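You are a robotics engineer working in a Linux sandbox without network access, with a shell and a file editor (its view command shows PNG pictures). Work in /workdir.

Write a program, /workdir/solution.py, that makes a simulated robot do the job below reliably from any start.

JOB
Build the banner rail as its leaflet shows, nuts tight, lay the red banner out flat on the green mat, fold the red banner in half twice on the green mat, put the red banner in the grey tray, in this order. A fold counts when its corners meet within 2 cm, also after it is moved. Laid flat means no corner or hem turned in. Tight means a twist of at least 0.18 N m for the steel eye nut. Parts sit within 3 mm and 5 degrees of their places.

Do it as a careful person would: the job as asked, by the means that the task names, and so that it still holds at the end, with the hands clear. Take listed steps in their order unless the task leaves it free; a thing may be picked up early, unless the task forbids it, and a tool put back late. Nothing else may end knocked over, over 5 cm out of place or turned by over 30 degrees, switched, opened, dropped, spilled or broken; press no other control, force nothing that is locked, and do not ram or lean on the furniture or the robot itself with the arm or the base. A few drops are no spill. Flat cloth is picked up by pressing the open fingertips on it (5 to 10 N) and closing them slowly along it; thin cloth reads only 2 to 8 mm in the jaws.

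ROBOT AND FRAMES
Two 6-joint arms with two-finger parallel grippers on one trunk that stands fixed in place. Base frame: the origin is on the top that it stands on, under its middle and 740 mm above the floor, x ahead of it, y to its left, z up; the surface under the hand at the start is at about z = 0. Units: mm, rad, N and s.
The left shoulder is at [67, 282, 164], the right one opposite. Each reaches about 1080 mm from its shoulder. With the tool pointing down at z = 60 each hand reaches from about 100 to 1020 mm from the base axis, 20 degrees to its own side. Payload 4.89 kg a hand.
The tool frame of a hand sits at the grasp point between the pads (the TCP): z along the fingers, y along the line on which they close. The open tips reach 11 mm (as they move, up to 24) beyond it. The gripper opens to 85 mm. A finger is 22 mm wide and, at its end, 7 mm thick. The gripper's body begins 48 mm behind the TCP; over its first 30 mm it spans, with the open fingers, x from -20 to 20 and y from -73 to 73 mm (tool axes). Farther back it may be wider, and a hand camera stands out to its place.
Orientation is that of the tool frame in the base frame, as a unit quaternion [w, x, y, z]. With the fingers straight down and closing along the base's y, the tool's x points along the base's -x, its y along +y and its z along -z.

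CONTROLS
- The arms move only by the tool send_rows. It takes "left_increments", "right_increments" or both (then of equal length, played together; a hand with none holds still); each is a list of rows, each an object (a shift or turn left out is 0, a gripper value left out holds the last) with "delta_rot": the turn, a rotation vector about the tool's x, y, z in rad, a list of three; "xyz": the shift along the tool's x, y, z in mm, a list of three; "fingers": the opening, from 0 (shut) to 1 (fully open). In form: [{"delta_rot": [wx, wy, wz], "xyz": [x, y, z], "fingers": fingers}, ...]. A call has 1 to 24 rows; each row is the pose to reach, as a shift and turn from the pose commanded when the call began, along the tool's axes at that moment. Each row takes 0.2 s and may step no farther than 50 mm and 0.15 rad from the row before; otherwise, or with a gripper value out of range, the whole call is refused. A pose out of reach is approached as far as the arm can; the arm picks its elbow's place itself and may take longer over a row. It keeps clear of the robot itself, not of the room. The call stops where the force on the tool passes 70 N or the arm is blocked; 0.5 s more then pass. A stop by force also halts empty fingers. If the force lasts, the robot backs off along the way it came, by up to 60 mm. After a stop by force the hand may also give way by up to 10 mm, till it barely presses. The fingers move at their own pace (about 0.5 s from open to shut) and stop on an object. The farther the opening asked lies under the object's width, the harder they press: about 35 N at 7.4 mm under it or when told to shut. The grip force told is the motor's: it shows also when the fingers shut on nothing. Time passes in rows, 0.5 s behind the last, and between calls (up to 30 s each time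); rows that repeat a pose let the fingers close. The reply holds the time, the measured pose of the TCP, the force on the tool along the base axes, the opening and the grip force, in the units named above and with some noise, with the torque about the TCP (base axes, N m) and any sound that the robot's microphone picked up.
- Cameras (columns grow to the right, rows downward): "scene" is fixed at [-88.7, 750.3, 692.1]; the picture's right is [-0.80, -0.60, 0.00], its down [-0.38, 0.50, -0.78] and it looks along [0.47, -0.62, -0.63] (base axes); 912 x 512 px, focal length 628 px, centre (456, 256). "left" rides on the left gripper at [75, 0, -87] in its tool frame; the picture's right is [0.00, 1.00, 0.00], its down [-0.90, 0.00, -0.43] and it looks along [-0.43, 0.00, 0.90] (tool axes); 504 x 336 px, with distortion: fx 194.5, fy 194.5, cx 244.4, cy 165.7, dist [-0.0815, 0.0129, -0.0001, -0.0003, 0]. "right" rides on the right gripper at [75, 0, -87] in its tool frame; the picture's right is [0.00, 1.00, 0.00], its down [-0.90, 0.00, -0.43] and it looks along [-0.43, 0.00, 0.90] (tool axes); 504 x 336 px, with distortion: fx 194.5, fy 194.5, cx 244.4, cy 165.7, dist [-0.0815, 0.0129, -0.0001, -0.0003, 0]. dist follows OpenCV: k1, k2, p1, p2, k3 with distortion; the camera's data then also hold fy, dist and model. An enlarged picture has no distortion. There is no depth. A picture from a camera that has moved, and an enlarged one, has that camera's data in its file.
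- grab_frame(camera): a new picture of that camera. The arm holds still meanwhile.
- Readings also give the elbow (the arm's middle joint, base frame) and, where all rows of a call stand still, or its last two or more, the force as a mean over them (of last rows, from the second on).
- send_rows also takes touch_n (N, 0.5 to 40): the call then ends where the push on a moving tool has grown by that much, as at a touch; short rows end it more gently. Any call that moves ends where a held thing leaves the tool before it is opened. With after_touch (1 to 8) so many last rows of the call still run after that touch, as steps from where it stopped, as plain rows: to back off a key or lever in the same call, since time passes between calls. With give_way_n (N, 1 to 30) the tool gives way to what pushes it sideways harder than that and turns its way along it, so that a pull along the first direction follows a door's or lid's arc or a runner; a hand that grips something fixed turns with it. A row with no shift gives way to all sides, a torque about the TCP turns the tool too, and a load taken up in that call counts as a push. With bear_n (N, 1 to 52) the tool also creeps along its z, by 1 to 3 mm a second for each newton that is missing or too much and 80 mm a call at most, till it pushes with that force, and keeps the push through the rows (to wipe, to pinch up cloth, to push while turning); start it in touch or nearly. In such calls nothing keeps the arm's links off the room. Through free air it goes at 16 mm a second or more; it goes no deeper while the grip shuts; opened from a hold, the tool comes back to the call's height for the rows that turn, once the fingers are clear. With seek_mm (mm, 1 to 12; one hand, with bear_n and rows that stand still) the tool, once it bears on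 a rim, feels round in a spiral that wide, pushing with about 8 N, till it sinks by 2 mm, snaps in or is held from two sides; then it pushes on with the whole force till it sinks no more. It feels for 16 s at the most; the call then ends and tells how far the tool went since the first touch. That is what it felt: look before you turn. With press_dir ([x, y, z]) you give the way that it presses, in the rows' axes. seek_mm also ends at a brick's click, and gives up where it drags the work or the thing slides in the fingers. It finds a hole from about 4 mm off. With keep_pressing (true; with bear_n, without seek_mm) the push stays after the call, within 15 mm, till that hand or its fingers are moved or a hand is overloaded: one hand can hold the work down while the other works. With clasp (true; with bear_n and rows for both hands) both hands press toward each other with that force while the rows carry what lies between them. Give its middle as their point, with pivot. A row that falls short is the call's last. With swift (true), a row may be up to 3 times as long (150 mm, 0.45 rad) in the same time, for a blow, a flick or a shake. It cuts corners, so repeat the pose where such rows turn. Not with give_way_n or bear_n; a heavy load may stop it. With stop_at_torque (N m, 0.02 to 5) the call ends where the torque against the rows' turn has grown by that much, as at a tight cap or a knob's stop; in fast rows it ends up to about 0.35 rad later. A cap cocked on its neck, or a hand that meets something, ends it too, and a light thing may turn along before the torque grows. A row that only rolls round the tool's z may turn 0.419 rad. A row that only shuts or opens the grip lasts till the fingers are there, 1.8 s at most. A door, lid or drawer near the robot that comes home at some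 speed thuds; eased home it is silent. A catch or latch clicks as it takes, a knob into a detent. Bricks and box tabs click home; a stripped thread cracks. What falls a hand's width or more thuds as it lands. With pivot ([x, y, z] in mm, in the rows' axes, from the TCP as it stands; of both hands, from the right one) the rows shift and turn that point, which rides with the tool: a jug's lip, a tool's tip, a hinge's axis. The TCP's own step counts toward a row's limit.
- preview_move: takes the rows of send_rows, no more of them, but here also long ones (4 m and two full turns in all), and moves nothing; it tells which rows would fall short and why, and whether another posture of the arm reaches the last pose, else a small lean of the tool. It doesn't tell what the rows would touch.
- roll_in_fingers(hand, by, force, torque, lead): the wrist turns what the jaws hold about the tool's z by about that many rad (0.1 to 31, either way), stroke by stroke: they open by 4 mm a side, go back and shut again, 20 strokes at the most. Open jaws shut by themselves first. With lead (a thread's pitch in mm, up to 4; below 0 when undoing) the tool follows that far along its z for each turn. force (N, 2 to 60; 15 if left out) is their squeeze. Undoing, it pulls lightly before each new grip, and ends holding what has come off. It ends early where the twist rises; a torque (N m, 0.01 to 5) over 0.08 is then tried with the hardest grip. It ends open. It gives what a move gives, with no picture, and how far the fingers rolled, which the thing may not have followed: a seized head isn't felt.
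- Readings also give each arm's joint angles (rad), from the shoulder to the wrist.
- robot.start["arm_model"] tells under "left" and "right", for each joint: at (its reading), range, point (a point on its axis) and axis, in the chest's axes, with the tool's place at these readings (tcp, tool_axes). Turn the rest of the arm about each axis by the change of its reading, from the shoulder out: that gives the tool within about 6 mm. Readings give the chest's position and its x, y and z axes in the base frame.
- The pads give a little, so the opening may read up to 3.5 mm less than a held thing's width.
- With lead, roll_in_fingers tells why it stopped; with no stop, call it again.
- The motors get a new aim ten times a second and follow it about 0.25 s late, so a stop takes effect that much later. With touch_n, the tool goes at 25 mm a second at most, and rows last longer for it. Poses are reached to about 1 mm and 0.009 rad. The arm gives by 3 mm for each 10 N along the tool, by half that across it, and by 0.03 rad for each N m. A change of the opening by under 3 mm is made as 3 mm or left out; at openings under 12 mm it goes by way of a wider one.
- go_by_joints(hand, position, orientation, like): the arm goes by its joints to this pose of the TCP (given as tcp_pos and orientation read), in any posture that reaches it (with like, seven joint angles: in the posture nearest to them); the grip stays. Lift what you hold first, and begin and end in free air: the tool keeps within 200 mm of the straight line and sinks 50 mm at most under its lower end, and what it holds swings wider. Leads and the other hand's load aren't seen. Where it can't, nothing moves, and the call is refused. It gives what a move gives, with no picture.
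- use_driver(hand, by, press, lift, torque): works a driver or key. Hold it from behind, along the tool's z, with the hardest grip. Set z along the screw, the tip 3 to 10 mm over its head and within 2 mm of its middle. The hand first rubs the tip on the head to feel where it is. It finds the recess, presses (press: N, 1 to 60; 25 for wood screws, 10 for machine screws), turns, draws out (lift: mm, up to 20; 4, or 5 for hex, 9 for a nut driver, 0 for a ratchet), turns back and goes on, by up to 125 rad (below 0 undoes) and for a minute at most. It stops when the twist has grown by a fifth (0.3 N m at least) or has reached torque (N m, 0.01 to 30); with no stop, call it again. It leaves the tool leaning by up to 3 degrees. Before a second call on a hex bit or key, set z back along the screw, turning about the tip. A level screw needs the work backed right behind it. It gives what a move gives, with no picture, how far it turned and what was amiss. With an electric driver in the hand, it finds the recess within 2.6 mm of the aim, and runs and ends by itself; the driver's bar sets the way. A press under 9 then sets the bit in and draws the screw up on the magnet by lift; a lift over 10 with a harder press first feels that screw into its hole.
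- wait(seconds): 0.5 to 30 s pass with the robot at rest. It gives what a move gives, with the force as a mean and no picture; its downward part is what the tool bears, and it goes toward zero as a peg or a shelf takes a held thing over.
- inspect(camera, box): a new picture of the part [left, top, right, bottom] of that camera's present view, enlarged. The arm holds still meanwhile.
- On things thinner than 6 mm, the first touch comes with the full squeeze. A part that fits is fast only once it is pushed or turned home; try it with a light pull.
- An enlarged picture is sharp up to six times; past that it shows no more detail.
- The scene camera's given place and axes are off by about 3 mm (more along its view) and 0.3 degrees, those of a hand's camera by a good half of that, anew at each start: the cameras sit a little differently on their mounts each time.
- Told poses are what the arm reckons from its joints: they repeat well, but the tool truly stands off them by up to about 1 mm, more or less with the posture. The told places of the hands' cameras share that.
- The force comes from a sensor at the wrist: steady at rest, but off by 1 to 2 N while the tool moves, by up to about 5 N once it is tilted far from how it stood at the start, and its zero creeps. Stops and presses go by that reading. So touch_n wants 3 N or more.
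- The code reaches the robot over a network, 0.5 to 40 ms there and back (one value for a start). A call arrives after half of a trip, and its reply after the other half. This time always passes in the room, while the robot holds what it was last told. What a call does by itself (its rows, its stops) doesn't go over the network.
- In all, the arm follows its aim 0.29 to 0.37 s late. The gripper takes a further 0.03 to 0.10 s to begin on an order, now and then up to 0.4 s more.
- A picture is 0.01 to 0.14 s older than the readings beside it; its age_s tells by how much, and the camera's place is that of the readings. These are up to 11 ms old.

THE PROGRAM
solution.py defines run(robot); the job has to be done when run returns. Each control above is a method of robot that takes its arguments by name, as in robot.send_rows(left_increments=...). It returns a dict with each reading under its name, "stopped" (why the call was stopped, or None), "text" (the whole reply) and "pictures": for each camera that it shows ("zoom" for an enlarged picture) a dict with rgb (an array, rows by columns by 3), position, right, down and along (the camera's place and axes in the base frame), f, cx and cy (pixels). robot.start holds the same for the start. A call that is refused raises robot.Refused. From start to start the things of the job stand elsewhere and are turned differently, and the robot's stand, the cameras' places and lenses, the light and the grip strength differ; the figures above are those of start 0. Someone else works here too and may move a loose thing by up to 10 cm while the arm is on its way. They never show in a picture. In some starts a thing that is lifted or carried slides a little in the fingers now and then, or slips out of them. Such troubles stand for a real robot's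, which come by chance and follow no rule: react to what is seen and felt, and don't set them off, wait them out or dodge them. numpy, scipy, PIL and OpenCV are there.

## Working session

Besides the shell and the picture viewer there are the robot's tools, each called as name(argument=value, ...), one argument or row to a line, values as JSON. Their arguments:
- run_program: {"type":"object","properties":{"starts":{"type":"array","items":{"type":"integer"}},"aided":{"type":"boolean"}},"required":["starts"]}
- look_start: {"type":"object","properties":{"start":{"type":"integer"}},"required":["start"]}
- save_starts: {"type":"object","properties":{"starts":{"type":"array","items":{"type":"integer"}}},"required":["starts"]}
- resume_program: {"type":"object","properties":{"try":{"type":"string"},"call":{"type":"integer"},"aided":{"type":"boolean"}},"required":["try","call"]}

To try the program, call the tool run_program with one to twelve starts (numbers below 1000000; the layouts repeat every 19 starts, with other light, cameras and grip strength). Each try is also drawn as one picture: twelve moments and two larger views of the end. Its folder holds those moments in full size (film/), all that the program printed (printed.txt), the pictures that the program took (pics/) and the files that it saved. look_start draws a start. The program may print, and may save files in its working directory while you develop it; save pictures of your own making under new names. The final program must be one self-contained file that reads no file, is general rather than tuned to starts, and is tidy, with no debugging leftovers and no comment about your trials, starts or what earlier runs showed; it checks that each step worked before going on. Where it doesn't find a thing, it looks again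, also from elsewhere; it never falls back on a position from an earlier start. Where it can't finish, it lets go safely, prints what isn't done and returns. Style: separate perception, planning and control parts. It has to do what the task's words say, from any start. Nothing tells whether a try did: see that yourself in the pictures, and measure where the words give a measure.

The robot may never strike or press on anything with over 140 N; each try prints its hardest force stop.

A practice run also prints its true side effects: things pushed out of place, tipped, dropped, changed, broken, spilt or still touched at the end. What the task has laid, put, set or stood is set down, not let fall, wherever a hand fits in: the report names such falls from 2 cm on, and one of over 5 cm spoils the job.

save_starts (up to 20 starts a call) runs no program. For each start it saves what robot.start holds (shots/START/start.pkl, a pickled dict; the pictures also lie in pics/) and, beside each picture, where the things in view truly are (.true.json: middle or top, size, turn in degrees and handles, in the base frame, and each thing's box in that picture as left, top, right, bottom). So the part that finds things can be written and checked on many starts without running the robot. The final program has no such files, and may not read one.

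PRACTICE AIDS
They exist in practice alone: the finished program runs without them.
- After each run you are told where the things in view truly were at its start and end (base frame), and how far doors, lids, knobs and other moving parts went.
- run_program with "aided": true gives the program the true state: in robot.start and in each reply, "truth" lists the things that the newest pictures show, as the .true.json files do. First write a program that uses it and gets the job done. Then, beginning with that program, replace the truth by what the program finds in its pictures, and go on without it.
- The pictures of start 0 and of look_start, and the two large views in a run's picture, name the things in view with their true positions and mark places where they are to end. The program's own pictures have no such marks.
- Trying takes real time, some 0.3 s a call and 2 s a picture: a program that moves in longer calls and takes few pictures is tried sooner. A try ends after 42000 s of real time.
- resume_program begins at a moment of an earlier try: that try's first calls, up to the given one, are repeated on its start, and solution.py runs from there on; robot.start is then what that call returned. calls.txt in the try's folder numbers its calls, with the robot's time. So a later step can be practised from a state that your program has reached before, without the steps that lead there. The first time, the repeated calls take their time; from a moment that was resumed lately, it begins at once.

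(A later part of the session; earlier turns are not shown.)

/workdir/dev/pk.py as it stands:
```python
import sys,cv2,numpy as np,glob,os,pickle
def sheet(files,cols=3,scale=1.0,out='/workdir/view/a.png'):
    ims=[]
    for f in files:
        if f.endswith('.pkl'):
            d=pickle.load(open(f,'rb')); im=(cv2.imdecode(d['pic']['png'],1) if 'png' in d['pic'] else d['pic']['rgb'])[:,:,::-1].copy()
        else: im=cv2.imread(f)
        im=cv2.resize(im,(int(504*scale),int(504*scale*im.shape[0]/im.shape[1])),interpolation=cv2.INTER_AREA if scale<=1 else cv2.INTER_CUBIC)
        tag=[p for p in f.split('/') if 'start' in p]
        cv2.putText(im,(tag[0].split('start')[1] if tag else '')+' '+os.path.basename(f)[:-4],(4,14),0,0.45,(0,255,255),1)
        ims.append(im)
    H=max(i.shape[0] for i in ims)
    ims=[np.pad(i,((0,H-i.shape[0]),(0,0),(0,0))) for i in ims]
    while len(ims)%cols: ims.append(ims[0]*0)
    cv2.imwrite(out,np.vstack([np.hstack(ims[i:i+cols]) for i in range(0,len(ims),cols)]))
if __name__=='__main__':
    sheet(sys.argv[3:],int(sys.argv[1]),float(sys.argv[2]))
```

View /workdir/view/a.png

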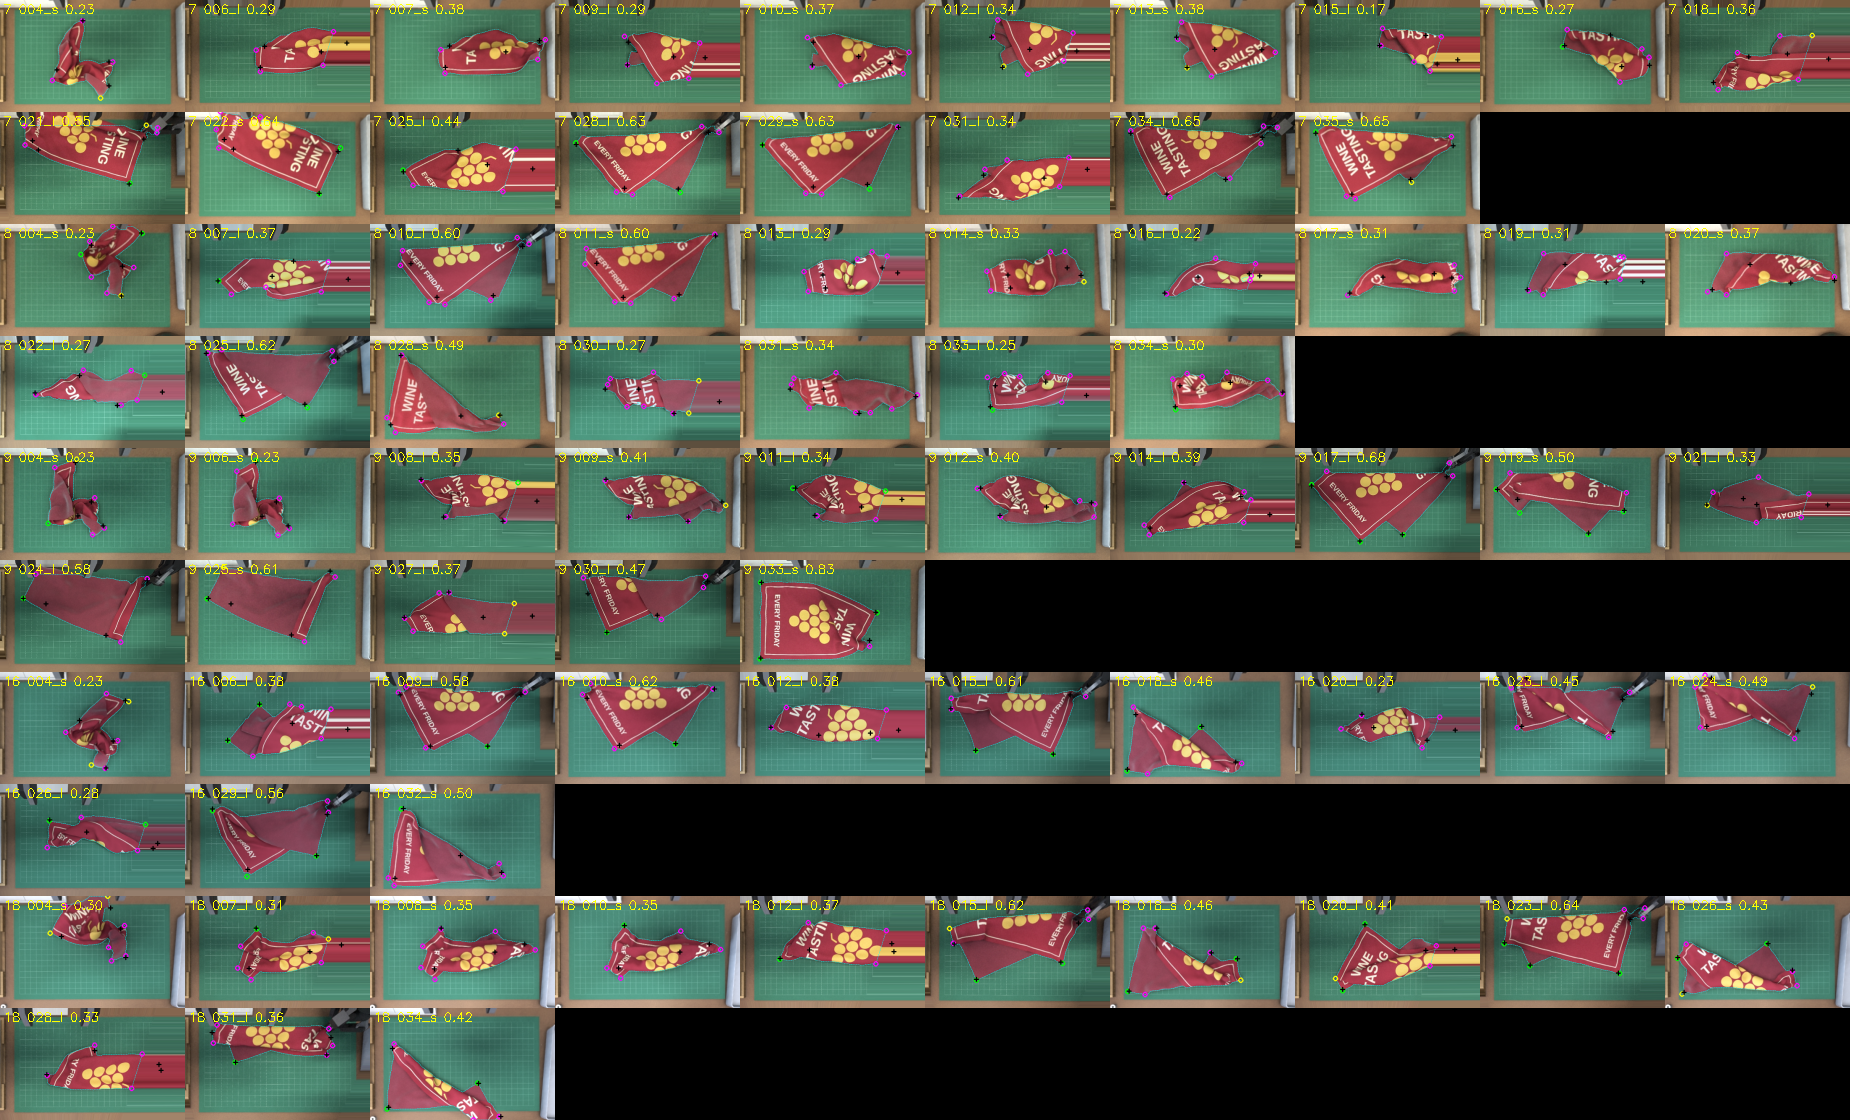

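```bash
cd /workdir && grep -h "C taut" runs/023_start*/log.txt | cut -c1-110 | head -40; for s in 12 17; do echo == $s; awk '/FLAT/{f=1} f' runs/023_start$s/log.txt | grep -v "pic " | cut -c1-210; done
```

```text
   C taut 404 (243,-240,53) (231,-307,219) (206,15,121) (249,88,215) open 0.28 top 278.0
   C taut 318 (521,-252,100) (535,-239,269) (522,115,284) (556,90,94) open 0.21 top 319.0
   C taut 399 (177,110,222) (186,73,126) (212,-316,229) (212,-151,158) open 0.23 top 279.0
   C taut 429 (210,-332,248) (259,-70,207) (217,135,260) (240,10,87) open 0.26 top 277.0
   C taut 338 (518,-246,285) (548,-250,64) (577,169,77) (517,106,276) open 0.2 top 310.0
   C taut 325 (174,-268,71) (210,-215,276) (208,114,274) (189,134,104) open 0.18 top 318.0
   C taut 337 (526,-248,286) (541,-252,68) (549,154,56) (535,102,281) open 0.15 top 309.0
   C taut 293 (173,-261,67) (208,-188,254) (213,99,279) (160,103,82) open 0.23 top 312.0
   C taut 440 (220,85,243) (210,-61,57) (213,-380,246) (259,-244,52) open 0.2 top 278.0
   C taut 337 (546,107,69) (540,68,263) (526,-291,279) (570,-315,76) open 0.16 top 311.0
   C taut 440 (171,78,225) (159,-43,87) (161,-377,249) (182,-235,45) open 0.2 top 277.0
   C taut 335 (503,112,74) (474,54,276) (477,-282,277) (497,-310,70) open 0.18 top 311.0
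   C taut 440 (159,93,234) (168,-63,61) (162,-384,251) (193,-201,68) open 0.2 top 278.0
   C taut 342 (500,108,65) (492,70,259) (473,-294,282) (496,-312,72) open 0.16 top 312.0
   C taut 330 (164,63,277) (131,101,69) (137,-323,59) (143,-290,281) open 0.2 top 310.0
   C taut 334 (505,104,67) (492,69,263) (477,-290,274) (500,-319,94) open 0.17 top 315.0
   C taut 440 (221,141,250) (184,4,71) (215,-328,246) (237,-196,49) open 0.22 top 278.0
   C taut 332 (545,163,72) (528,114,275) (526,-233,279) (562,-265,75) open 0.19 top 311.0
   C taut 427 (199,121,225) (227,-10,55) (215,-327,248) (245,-180,59) open 0.2 top 276.0
   C taut 440 (197,-228,62) (210,-318,245) (244,47,50) (217,134,242) open 0.26 top 277.0
   C taut 372 (520,-90,150) (521,-242,280) (518,141,284) (567,129,114) open 0.2 top 312.0
   C taut 395 (280,98,268) (229,82,112) (214,-305,243) (217,-233,133) open 0.21 top 277.0
   C taut 395 (228,104,240) (217,36,51) (202,-301,226) (184,-222,91) open 0.21 top 274.0
   C taut 375 (580,116,64) (554,128,276) (509,-240,264) (508,-101,184) open 0.19 top 308.0
   C taut 440 (213,143,256) (204,-6,53) (214,-332,248) (230,-114,106) open 0.23 top 275.0
   C taut 333 (565,173,78) (524,110,276) (520,-226,278) (534,-246,60) open 0.2 top 310.0
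   C taut 440 (207,-247,120) (210,-312,199) (229,56,68) (200,104,228) open 0.18 top 282.0
   C taut 375 (518,-147,169) (526,-227,233) (526,139,277) (587,80,85) open 0.2 top 309.0
   C taut 440 (211,-241,81) (221,-326,228) (237,58,103) (196,121,196) open 0.22 top 275.0
   C taut 375 (524,-134,130) (538,-243,263) (524,138,278) (536,167,191) open 0.21 top 315.0
   C taut 388 (242,32,122) (213,117,238) (212,-275,180) (196,-304,241) open 0.31 top 288.0
   C taut 312 (524,95,277) (545,117,160) (526,-178,212) (515,-230,262) open 0.21 top 317.0
   C taut 377 (268,78,134) (229,95,170) (219,-226,72) (213,-304,268) open 0.2 top 281.0
   C taut 440 (220,131,242) (216,-5,72) (217,-333,246) (234,-191,49) open 0.2 top 275.0
   C taut 436 (211,-333,251) (222,-190,92) (198,137,252) (232,1,30) open 0.19 top 271.0
   C taut 435 (175,70,226) (168,-61,67) (163,-379,248) (205,-230,46) open 0.18 top 277.0
   C taut 415 (153,-375,234) (138,-244,110) (184,76,252) (151,-9,68) open 0.18 top 285.0
   C taut 361 (488,-291,260) (452,-136,205) (517,61,60) (475,84,268) open 0.19 top 312.0
   C taut 427 (220,133,253) (196,14,45) (185,-313,252) (223,-148,41) open 0.18 top 276.0
   C taut 407 (214,-308,244) (213,-141,95) (223,141,168) (239,54,158) open 0.15 top 276.0
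== 12
   = FLAT
   = pinch [l (467.3,-105.5) in-88 yaw0.04] [r (221.3,-115.4) in92 yaw0.04]
45 66.2 pinch<drape  l(476.5,-105.3,102.4) F(0.7,0.9,-0.7) T0.02 j0.71 w50.0 r(211.4,-116.0,103.2) F(-0.6,-0.5,0.3) T0.04 j0.72 w50.0 
47 67.4 pinch<drape  l(469.6,-105.3,29.6) F(1.2,0.5,-0.1) T0.00 j0.72 w50.0 r(218.8,-115.3,30.7) F(-0.7,-0.5,0.1) T0.03 j0.70 w50.0 
48 71.0 press_and_stroke<pinch bear_n=7 l(470.1,-105.7,28.7) F(1.0,1.4,6.9) T0.00 j0.72 w2.5 r(218.9,-115.1,28.8) F(-1.5,-0.8,7.6) T0.06 j0.70 w2.5 
49 72.2 pinch<drape  l(469.5,-105.3,53.1) F(1.1,1.0,-1.6) T-0.04 j0.72 w2.5 r(218.7,-115.2,55.4) F(-0.6,-0.2,-0.7) T0.01 j0.70 w2.5 
   C pinched True (474,89,4) (201,80,6) (212,-308,4) (485,-298,4) open 0.9 top 48.0
50 77.6 carry<drape  l(502.8,0.6,47.2) F(2.6,2.9,-1.2) T-0.12 j0.29 w2.5 r(250.7,0.6,49.2) F(-2.1,0.8,-1.0) T0.17 j1.11 w2.5 
51 78.5 carry<drape  l(502.4,22.6,30.6) F(3.3,1.5,-1.2) T-0.21 j0.24 w2.5 r(251.4,22.4,32.9) F(-2.4,1.0,-1.3) T0.18 j1.13 w2.5 
52 79.9 drape<first_fold  l(508.9,56.4,80.7) F(2.2,2.5,-2.1) T-0.11 j0.16 w18.4 r(245.5,56.6,82.6) F(-2.3,1.2,-1.3) T0.17 j1.16 w18.4 
53 81.9 survey<go  l(402.0,288.8,279.6) F(0.8,0.2,-0.7) T0.00 j-0.01 w46.4 r(312.8,-340.9,254.8) F(-0.4,-0.1,-0.1) T-0.01 j-0.20 w46.4 
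54 83.3 survey<go  l(402.5,289.0,279.4) F(1.0,0.4,-0.6) T-0.02 j-0.01 w46.4 r(351.8,-150.7,370.3) F(-1.1,-0.8,-0.5) T-0.01 j0.41 w46.4 
   C survey (514,-191,4) (239,-190,4) (236,-189,6) (510,-192,5) open 0.52 top 10.0
   = STEP survey area 0.53
   = sheet sides (216.4,277.9,217.4,281.3) gaps (1.1,1.0,6.1,6.2) dents (0.1,6.0,2.3,2.0)
   = FOLD1
   = pinch [l (376.9,2.5) in-0 yaw-1.58] [r (375.5,-172.4) in180 yaw1.56]
56 85.3 pinch<drape  l(377.1,22.2,99.4) F(0.9,1.5,-0.7) T0.00 j-1.02 w56.4 r(375.6,-191.6,101.2) F(-0.2,-0.9,0.8) T0.01 j-1.42 w56.4 
58 86.6 pinch<drape  l(377.3,9.8,33.7) F(0.3,1.3,-0.1) T0.00 j-1.00 w56.4 r(375.4,-178.1,35.1) F(-0.2,-0.8,0.5) T0.00 j-1.38 w56.4 
59 91.2 press_and_stroke<pinch bear_n=7 l(377.4,7.1,29.8) F(0.4,0.5,6.9) T-0.04 j-1.00 w3.6 r(376.2,-177.1,31.3) F(0.2,0.3,7.3) T0.00 j-1.38 w4.4 
60 92.4 pinch<drape  l(377.5,7.3,53.8) F(0.7,0.8,-0.6) T-0.03 j-1.00 w3.6 r(376.3,-176.9,57.3) F(0.2,0.1,0.0) T0.02 j-1.38 w4.4 
   C pinched True (487,-190,4) (264,-191,4) (262,-190,5) (469,-194,5) open 0.41 top 54.0
61 96.3 carry<drape  l(465.1,-8.8,31.2) F(3.2,1.7,-1.3) T0.07 j-1.21 w3.6 r(465.3,-192.9,31.7) F(-0.9,0.5,1.2) T-0.12 j-1.51 w4.0 
62 97.7 drape<second_fold  l(499.1,3.2,80.0) F(3.6,2.6,-2.2) T0.08 j-1.24 w18.4 r(498.0,-204.9,80.1) F(-0.9,-0.6,0.5) T-0.14 j-1.53 w18.4 
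63 99.8 survey<go  l(401.2,288.8,279.7) F(0.6,0.1,-1.0) T-0.03 j-0.01 w46.4 r(312.7,-339.8,254.4) F(-0.4,0.0,-0.4) T-0.01 j-0.19 w46.0 
64 101.2 survey<go  l(401.7,288.9,279.4) F(0.9,0.4,-0.9) T-0.01 j-0.01 w46.4 r(351.7,-150.4,369.9) F(-0.3,0.0,0.1) T0.00 j0.41 w46.0 
   C survey (329,-208,4) (328,-206,5) (330,-206,7) (371,-197,4) open 0.26 top 21.0
   = STEP survey area 0.27
   = sheet sides (210.9,145.3,224.6,144.5) gaps (4.3,5.9,7.4,2.1) dents (7.4,6.9,3.3,4.6)
   = FOLD2
66 103.1 to_tray<go  r(400.1,-520.3,329.8) F(-0.1,0.2,0.1) T0.00 j-0.67 w46.0 
   tray {'name': 'grey tray', 'top': [401.0, -581.0, 4.0], 'size': [214.0, 314.0], 'yaw': -84.0}
   = pinch [r (453.8,-104.6) in178 yaw1.53]
68 105.3 pinch<to_tray  r(453.1,-104.3,101.9) F(-0.6,-0.4,0.3) T0.02 j-1.12 w56.0 
70 106.5 pinch<to_tray  r(453.2,-104.3,35.9) F(-0.3,0.3,0.1) T0.01 j-1.12 w56.0 
71 109.5 press_and_stroke<pinch bear_n=7 r(427.2,-103.0,30.6) F(2.4,-0.1,8.4) T0.03 j-1.10 w3.6 
72 110.7 pinch<to_tray  r(426.7,-103.4,55.8) F(-0.2,-0.1,-0.4) T-0.01 j-1.10 w3.6 
   C pinched True (312,-204,4) (310,-202,5) (323,-203,12) (353,-194,4) open 0.23 top 55.0
73 114.7 carry<to_tray  r(390.9,-484.9,94.0) F(-0.4,0.7,-0.7) T0.01 j-0.71 w3.2 
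   C rim (286,-394,4) (289,-392,5) (288,-416,8) (300,-434,4) open 0.2 top 90.0
75 117.2 carry<to_tray  r(409.0,-652.7,39.7) F(-0.6,0.0,0.3) T0.02 j-1.02 w3.2 
   C down (303,-534,7) (304,-532,8) (309,-555,14) (296,-545,5) open 0.24 top 38.0
   C laid (303,-534,7) (304,-532,8) (309,-555,14) (296,-545,5) open 0.24 top 38.0
76 119.5 press_and_stroke<unpinch bear_n=5 r(411.7,-680.6,37.7) F(-0.3,-0.2,-0.1) T-0.01 j-1.05 w56.8 
77 120.5 unpinch<to_tray  r(411.8,-680.6,97.1) F(-0.4,-0.5,-0.5) T0.00 j-1.05 w56.8 
   C intray (305,-564,7) (305,-561,8) (301,-578,11) (298,-575,5) open 0.25 top 25.0
78 121.9 to_tray<go  r(401.4,-580.9,304.1) F(-0.4,-0.3,-0.3) T0.01 j-0.80 w56.8 
   C END (305,-564,7) (305,-561,8) (301,-578,11) (298,-575,5) open 0.25 top 25.0
DONE
real 1920.0250010490417
== 17
   = FLAT
   = pinch [l (488.1,-46.4) in-88 yaw0.03] [r (236.9,-53.8) in92 yaw0.03]
45 69.0 pinch<drape  l(498.7,-45.3,102.8) F(0.5,0.0,0.0) T0.02 j0.61 w50.0 r(226.9,-53.2,102.5) F(0.0,0.3,0.5) T0.01 j0.82 w49.5 
47 71.3 pinch<drape  l(491.0,-46.7,30.6) F(0.6,0.0,-0.2) T0.02 j0.61 w50.0 r(234.3,-53.6,30.7) F(-0.2,0.2,0.7) T0.01 j0.81 w49.5 
48 75.1 press_and_stroke<pinch bear_n=7 l(491.2,-47.2,29.6) F(0.4,0.1,7.5) T-0.01 j0.62 w2.5 r(234.6,-53.2,29.1) F(-0.6,-0.5,7.6) T0.02 j0.80 w2.5 
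49 76.5 pinch<drape  l(491.1,-46.9,53.8) F(0.9,-0.1,-0.3) T0.00 j0.62 w2.5 r(234.6,-53.3,56.3) F(0.0,0.4,-0.2) T-0.01 j0.80 w2.5 
   C pinched True (501,145,5) (226,140,4) (226,-248,4) (501,-241,4) open 0.91 top 48.0
50 83.0 carry<drape  l(504.7,54.4,47.1) F(0.1,-0.4,0.1) T-0.01 j0.17 w2.5 r(248.9,53.9,48.8) F(-1.8,2.3,-0.5) T0.13 j1.16 w2.5 
51 83.9 carry<drape  l(505.1,76.3,31.5) F(0.6,-0.3,0.3) T-0.05 j0.12 w2.5 r(248.9,75.5,33.9) F(-1.8,2.3,0.1) T0.13 j1.17 w2.5 
52 85.4 drape<first_fold  l(510.9,110.3,80.3) F(0.6,-0.3,-0.1) T-0.08 j0.03 w18.5 r(242.5,108.9,82.3) F(-1.6,1.9,-0.5) T0.09 j1.20 w18.5 
53 87.5 survey<go  l(402.5,342.0,281.1) F(0.3,-0.3,-0.4) T0.01 j-0.17 w46.5 r(312.3,-286.8,256.0) F(0.2,0.3,0.2) T-0.01 j-0.00 w46.5 
54 89.1 survey<go  l(402.1,343.4,280.9) F(0.4,-0.1,-0.2) T0.02 j-0.17 w46.5 r(351.8,-97.0,370.9) F(-0.1,0.1,-0.3) T0.00 j0.53 w46.5 
   C survey (519,-137,4) (244,-137,4) (235,-139,5) (511,-138,5) open 0.5 top 12.0
   = STEP survey area 0.54
   = sheet sides (216.5,278.4,220.2,287.0) gaps (2.7,1.2,5.0,5.7) dents (2.9,5.9,1.6,3.0)
   = FOLD1
   = pinch [l (379.2,60.0) in-0 yaw-1.58] [r (377.8,-116.2) in180 yaw1.56]
56 91.3 pinch<drape  l(379.5,79.6,100.5) F(0.2,0.0,0.0) T0.00 j-1.15 w56.5 r(377.3,-136.7,101.6) F(0.6,0.0,0.4) T0.04 j-1.27 w56.5 
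58 92.6 pinch<drape  l(379.3,66.0,34.2) F(0.1,-0.2,0.0) T0.00 j-1.12 w56.5 r(377.2,-122.3,35.1) F(1.0,-1.1,0.4) T0.03 j-1.23 w56.5 
59 101.2 press_and_stroke<pinch bear_n=7 l(379.6,64.7,30.6) F(-0.0,-1.7,7.5) T0.01 j-1.11 w1.2 r(378.3,-121.5,32.8) F(2.4,1.4,7.7) T-0.01 j-1.23 w6.8 
60 103.2 pinch<drape  l(379.7,64.5,55.7) F(0.3,-0.3,-0.2) T-0.01 j-1.11 w1.2 r(377.3,-122.1,58.1) F(1.2,-0.7,0.2) T0.01 j-1.23 w3.5 
   C pinched True (475,-150,4) (266,-138,4) (285,-147,4) (471,-149,6) open 0.41 top 54.0
61 107.3 carry<drape  l(465.0,46.3,31.3) F(2.1,0.0,0.0) T-0.07 j-1.28 w1.2 r(464.8,-140.4,32.6) F(-0.8,-2.1,3.5) T-0.11 j-1.43 w3.5 
62 108.8 drape<second_fold  l(498.3,58.6,80.1) F(2.4,-0.1,-0.7) T-0.10 j-1.31 w18.0 r(498.3,-151.5,80.5) F(0.1,-2.3,-0.3) T-0.15 j-1.45 w17.5 
63 110.9 survey<go  l(401.5,342.6,280.5) F(0.6,-0.4,-0.4) T0.01 j-0.17 w46.0 r(311.7,-287.0,254.0) F(0.2,0.3,0.0) T-0.02 j-0.01 w45.5 
64 112.4 survey<go  l(401.8,342.8,280.5) F(0.7,-0.3,-0.3) T0.01 j-0.16 w46.0 r(351.9,-97.1,369.9) F(0.3,-0.1,-0.1) T-0.01 j0.53 w45.5 
   C survey (330,-166,7) (332,-167,8) (340,-175,8) (345,-162,4) open 0.26 top 30.0
   = STEP survey area 0.28
   = sheet sides (216.8,146.4,230.1,151.9) gaps (14.5,8.6,11.8,5.1) dents (6.7,1.9,4.1,2.0)
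   = FOLD2
66 114.5 to_tray<go  r(399.9,-520.2,331.0) F(0.1,0.1,0.0) T0.00 j-0.67 w45.5 
   tray {'name': 'grey tray', 'top': [475.0, -522.0, 4.0], 'size': [214.0, 314.0], 'yaw': -70.0}
   = pinch [r (452.1,-52.7) in-176 yaw1.64]
68 116.8 pinch<to_tray  r(451.4,-52.6,102.0) F(-0.2,-0.1,0.0) T0.01 j-1.13 w55.5 
70 118.2 pinch<to_tray  r(451.9,-52.8,36.2) F(-0.3,0.4,0.8) T0.01 j-1.13 w55.5 
71 121.3 press_and_stroke<pinch bear_n=7 r(425.5,-54.5,30.4) F(1.4,-0.4,6.7) T0.04 j-1.11 w3.2 
72 122.6 pinch<to_tray  r(424.6,-55.0,54.4) F(0.1,0.0,-0.5) T0.02 j-1.11 w3.2 
   C pinched True (330,-174,6) (331,-175,8) (350,-175,8) (344,-168,4) open 0.24 top 52.0
73 126.7 carry<to_tray  r(442.0,-431.4,93.1) F(0.0,-0.2,-0.1) T0.07 j-0.74 w3.2 
   C rim (312,-383,4) (311,-384,6) (318,-407,5) (318,-392,1) open 0.21 top 91.0
75 129.3 carry<to_tray  r(500.3,-589.3,39.8) F(-0.2,0.2,0.6) T0.08 j-1.01 w3.2 
   C down (357,-519,7) (356,-521,10) (374,-535,10) (359,-520,6) open 0.24 top 38.0
   C laid (357,-519,7) (356,-521,10) (374,-535,10) (359,-520,6) open 0.24 top 38.0
76 131.8 press_and_stroke<unpinch bear_n=5 r(510.1,-616.3,34.9) F(-0.2,0.7,0.2) T-0.02 j-1.04 w56.0 
77 133.1 unpinch<to_tray  r(510.1,-616.3,95.3) F(0.0,-0.2,-0.2) T-0.02 j-1.04 w56.0 
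   C intray (367,-549,8) (366,-551,10) (370,-569,9) (369,-550,6) open 0.26 top 27.0
78 134.8 to_tray<go  r(475.4,-521.8,304.5) F(0.3,-0.5,-0.1) T0.01 j-0.56 w56.0 
   C END (367,-549,8) (366,-551,10) (370,-569,9) (369,-550,6) open 0.26 top 27.0
DONE
real 2342.039051055908
```

```bash
cd /workdir && ls runs/023_start12/*.pkl runs/023_start17/*.pkl | tr '\n' ' '; python dev/pk.py 4 1.0 runs/023_start12/01[5-9]*.pkl runs/023_start12/02[0]*.pkl runs/023_start17/01[6-9]*.pkl runs/023_start17/020*.pkl runs/023_start15/01[78]*.pkl
```

```text
runs/023_start12/001___init__.pkl runs/023_start12/002___init__.pkl runs/023_start12/003_go.pkl runs/023_start12/004_survey.pkl runs/023_start12/005_expect_unmoved.pkl runs/023_start12/006_look_from_left.pkl runs/023_start12/007_expect_unmoved.pkl runs/023_start12/008_lay.pkl runs/023_start12/009_look_from_left.pkl runs/023_start12/010_expect_unmoved.pkl runs/023_start12/011_lay.pkl runs/023_start12/012_survey.pkl runs/023_start12/013_expect_unmoved.pkl runs/023_start12/014_survey.pkl runs/023_start12/015_expect_unmoved.pkl runs/023_start12/016_survey.pkl runs/023_start12/017_to_tray.pkl runs/023_start12/018_expect_unmoved.pkl runs/023_start12/019_to_tray.pkl runs/023_start12/020_to_tray.pkl runs/023_start17/001___init__.pkl runs/023_start17/002___init__.pkl runs/023_start17/003_go.pkl runs/023_start17/004_survey.pkl runs/023_start17/005_expect_unmoved.pkl runs/023_start17/006_look_from_left.pkl runs/023_start17/007_expect_unmoved.pkl runs/023_start17/008_lay.pkl runs/023_start17/009_look_from_left.pkl runs/023_start17/010_expect_unmoved.pkl runs/023_start17/011_lay.pkl runs/023_start17/012_survey.pkl runs/023_start17/013_expect_unmoved.pkl runs/023_start17/014_survey.pkl runs/023_start17/015_expect_unmoved.pkl runs/023_start17/016_survey.pkl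 runs/023_start17/017_to_tray.pkl runs/023_start17/018_expect_unmoved.pkl runs/023_start17/019_to_tray.pkl runs/023_start17/020_to_tray.pkl 
```

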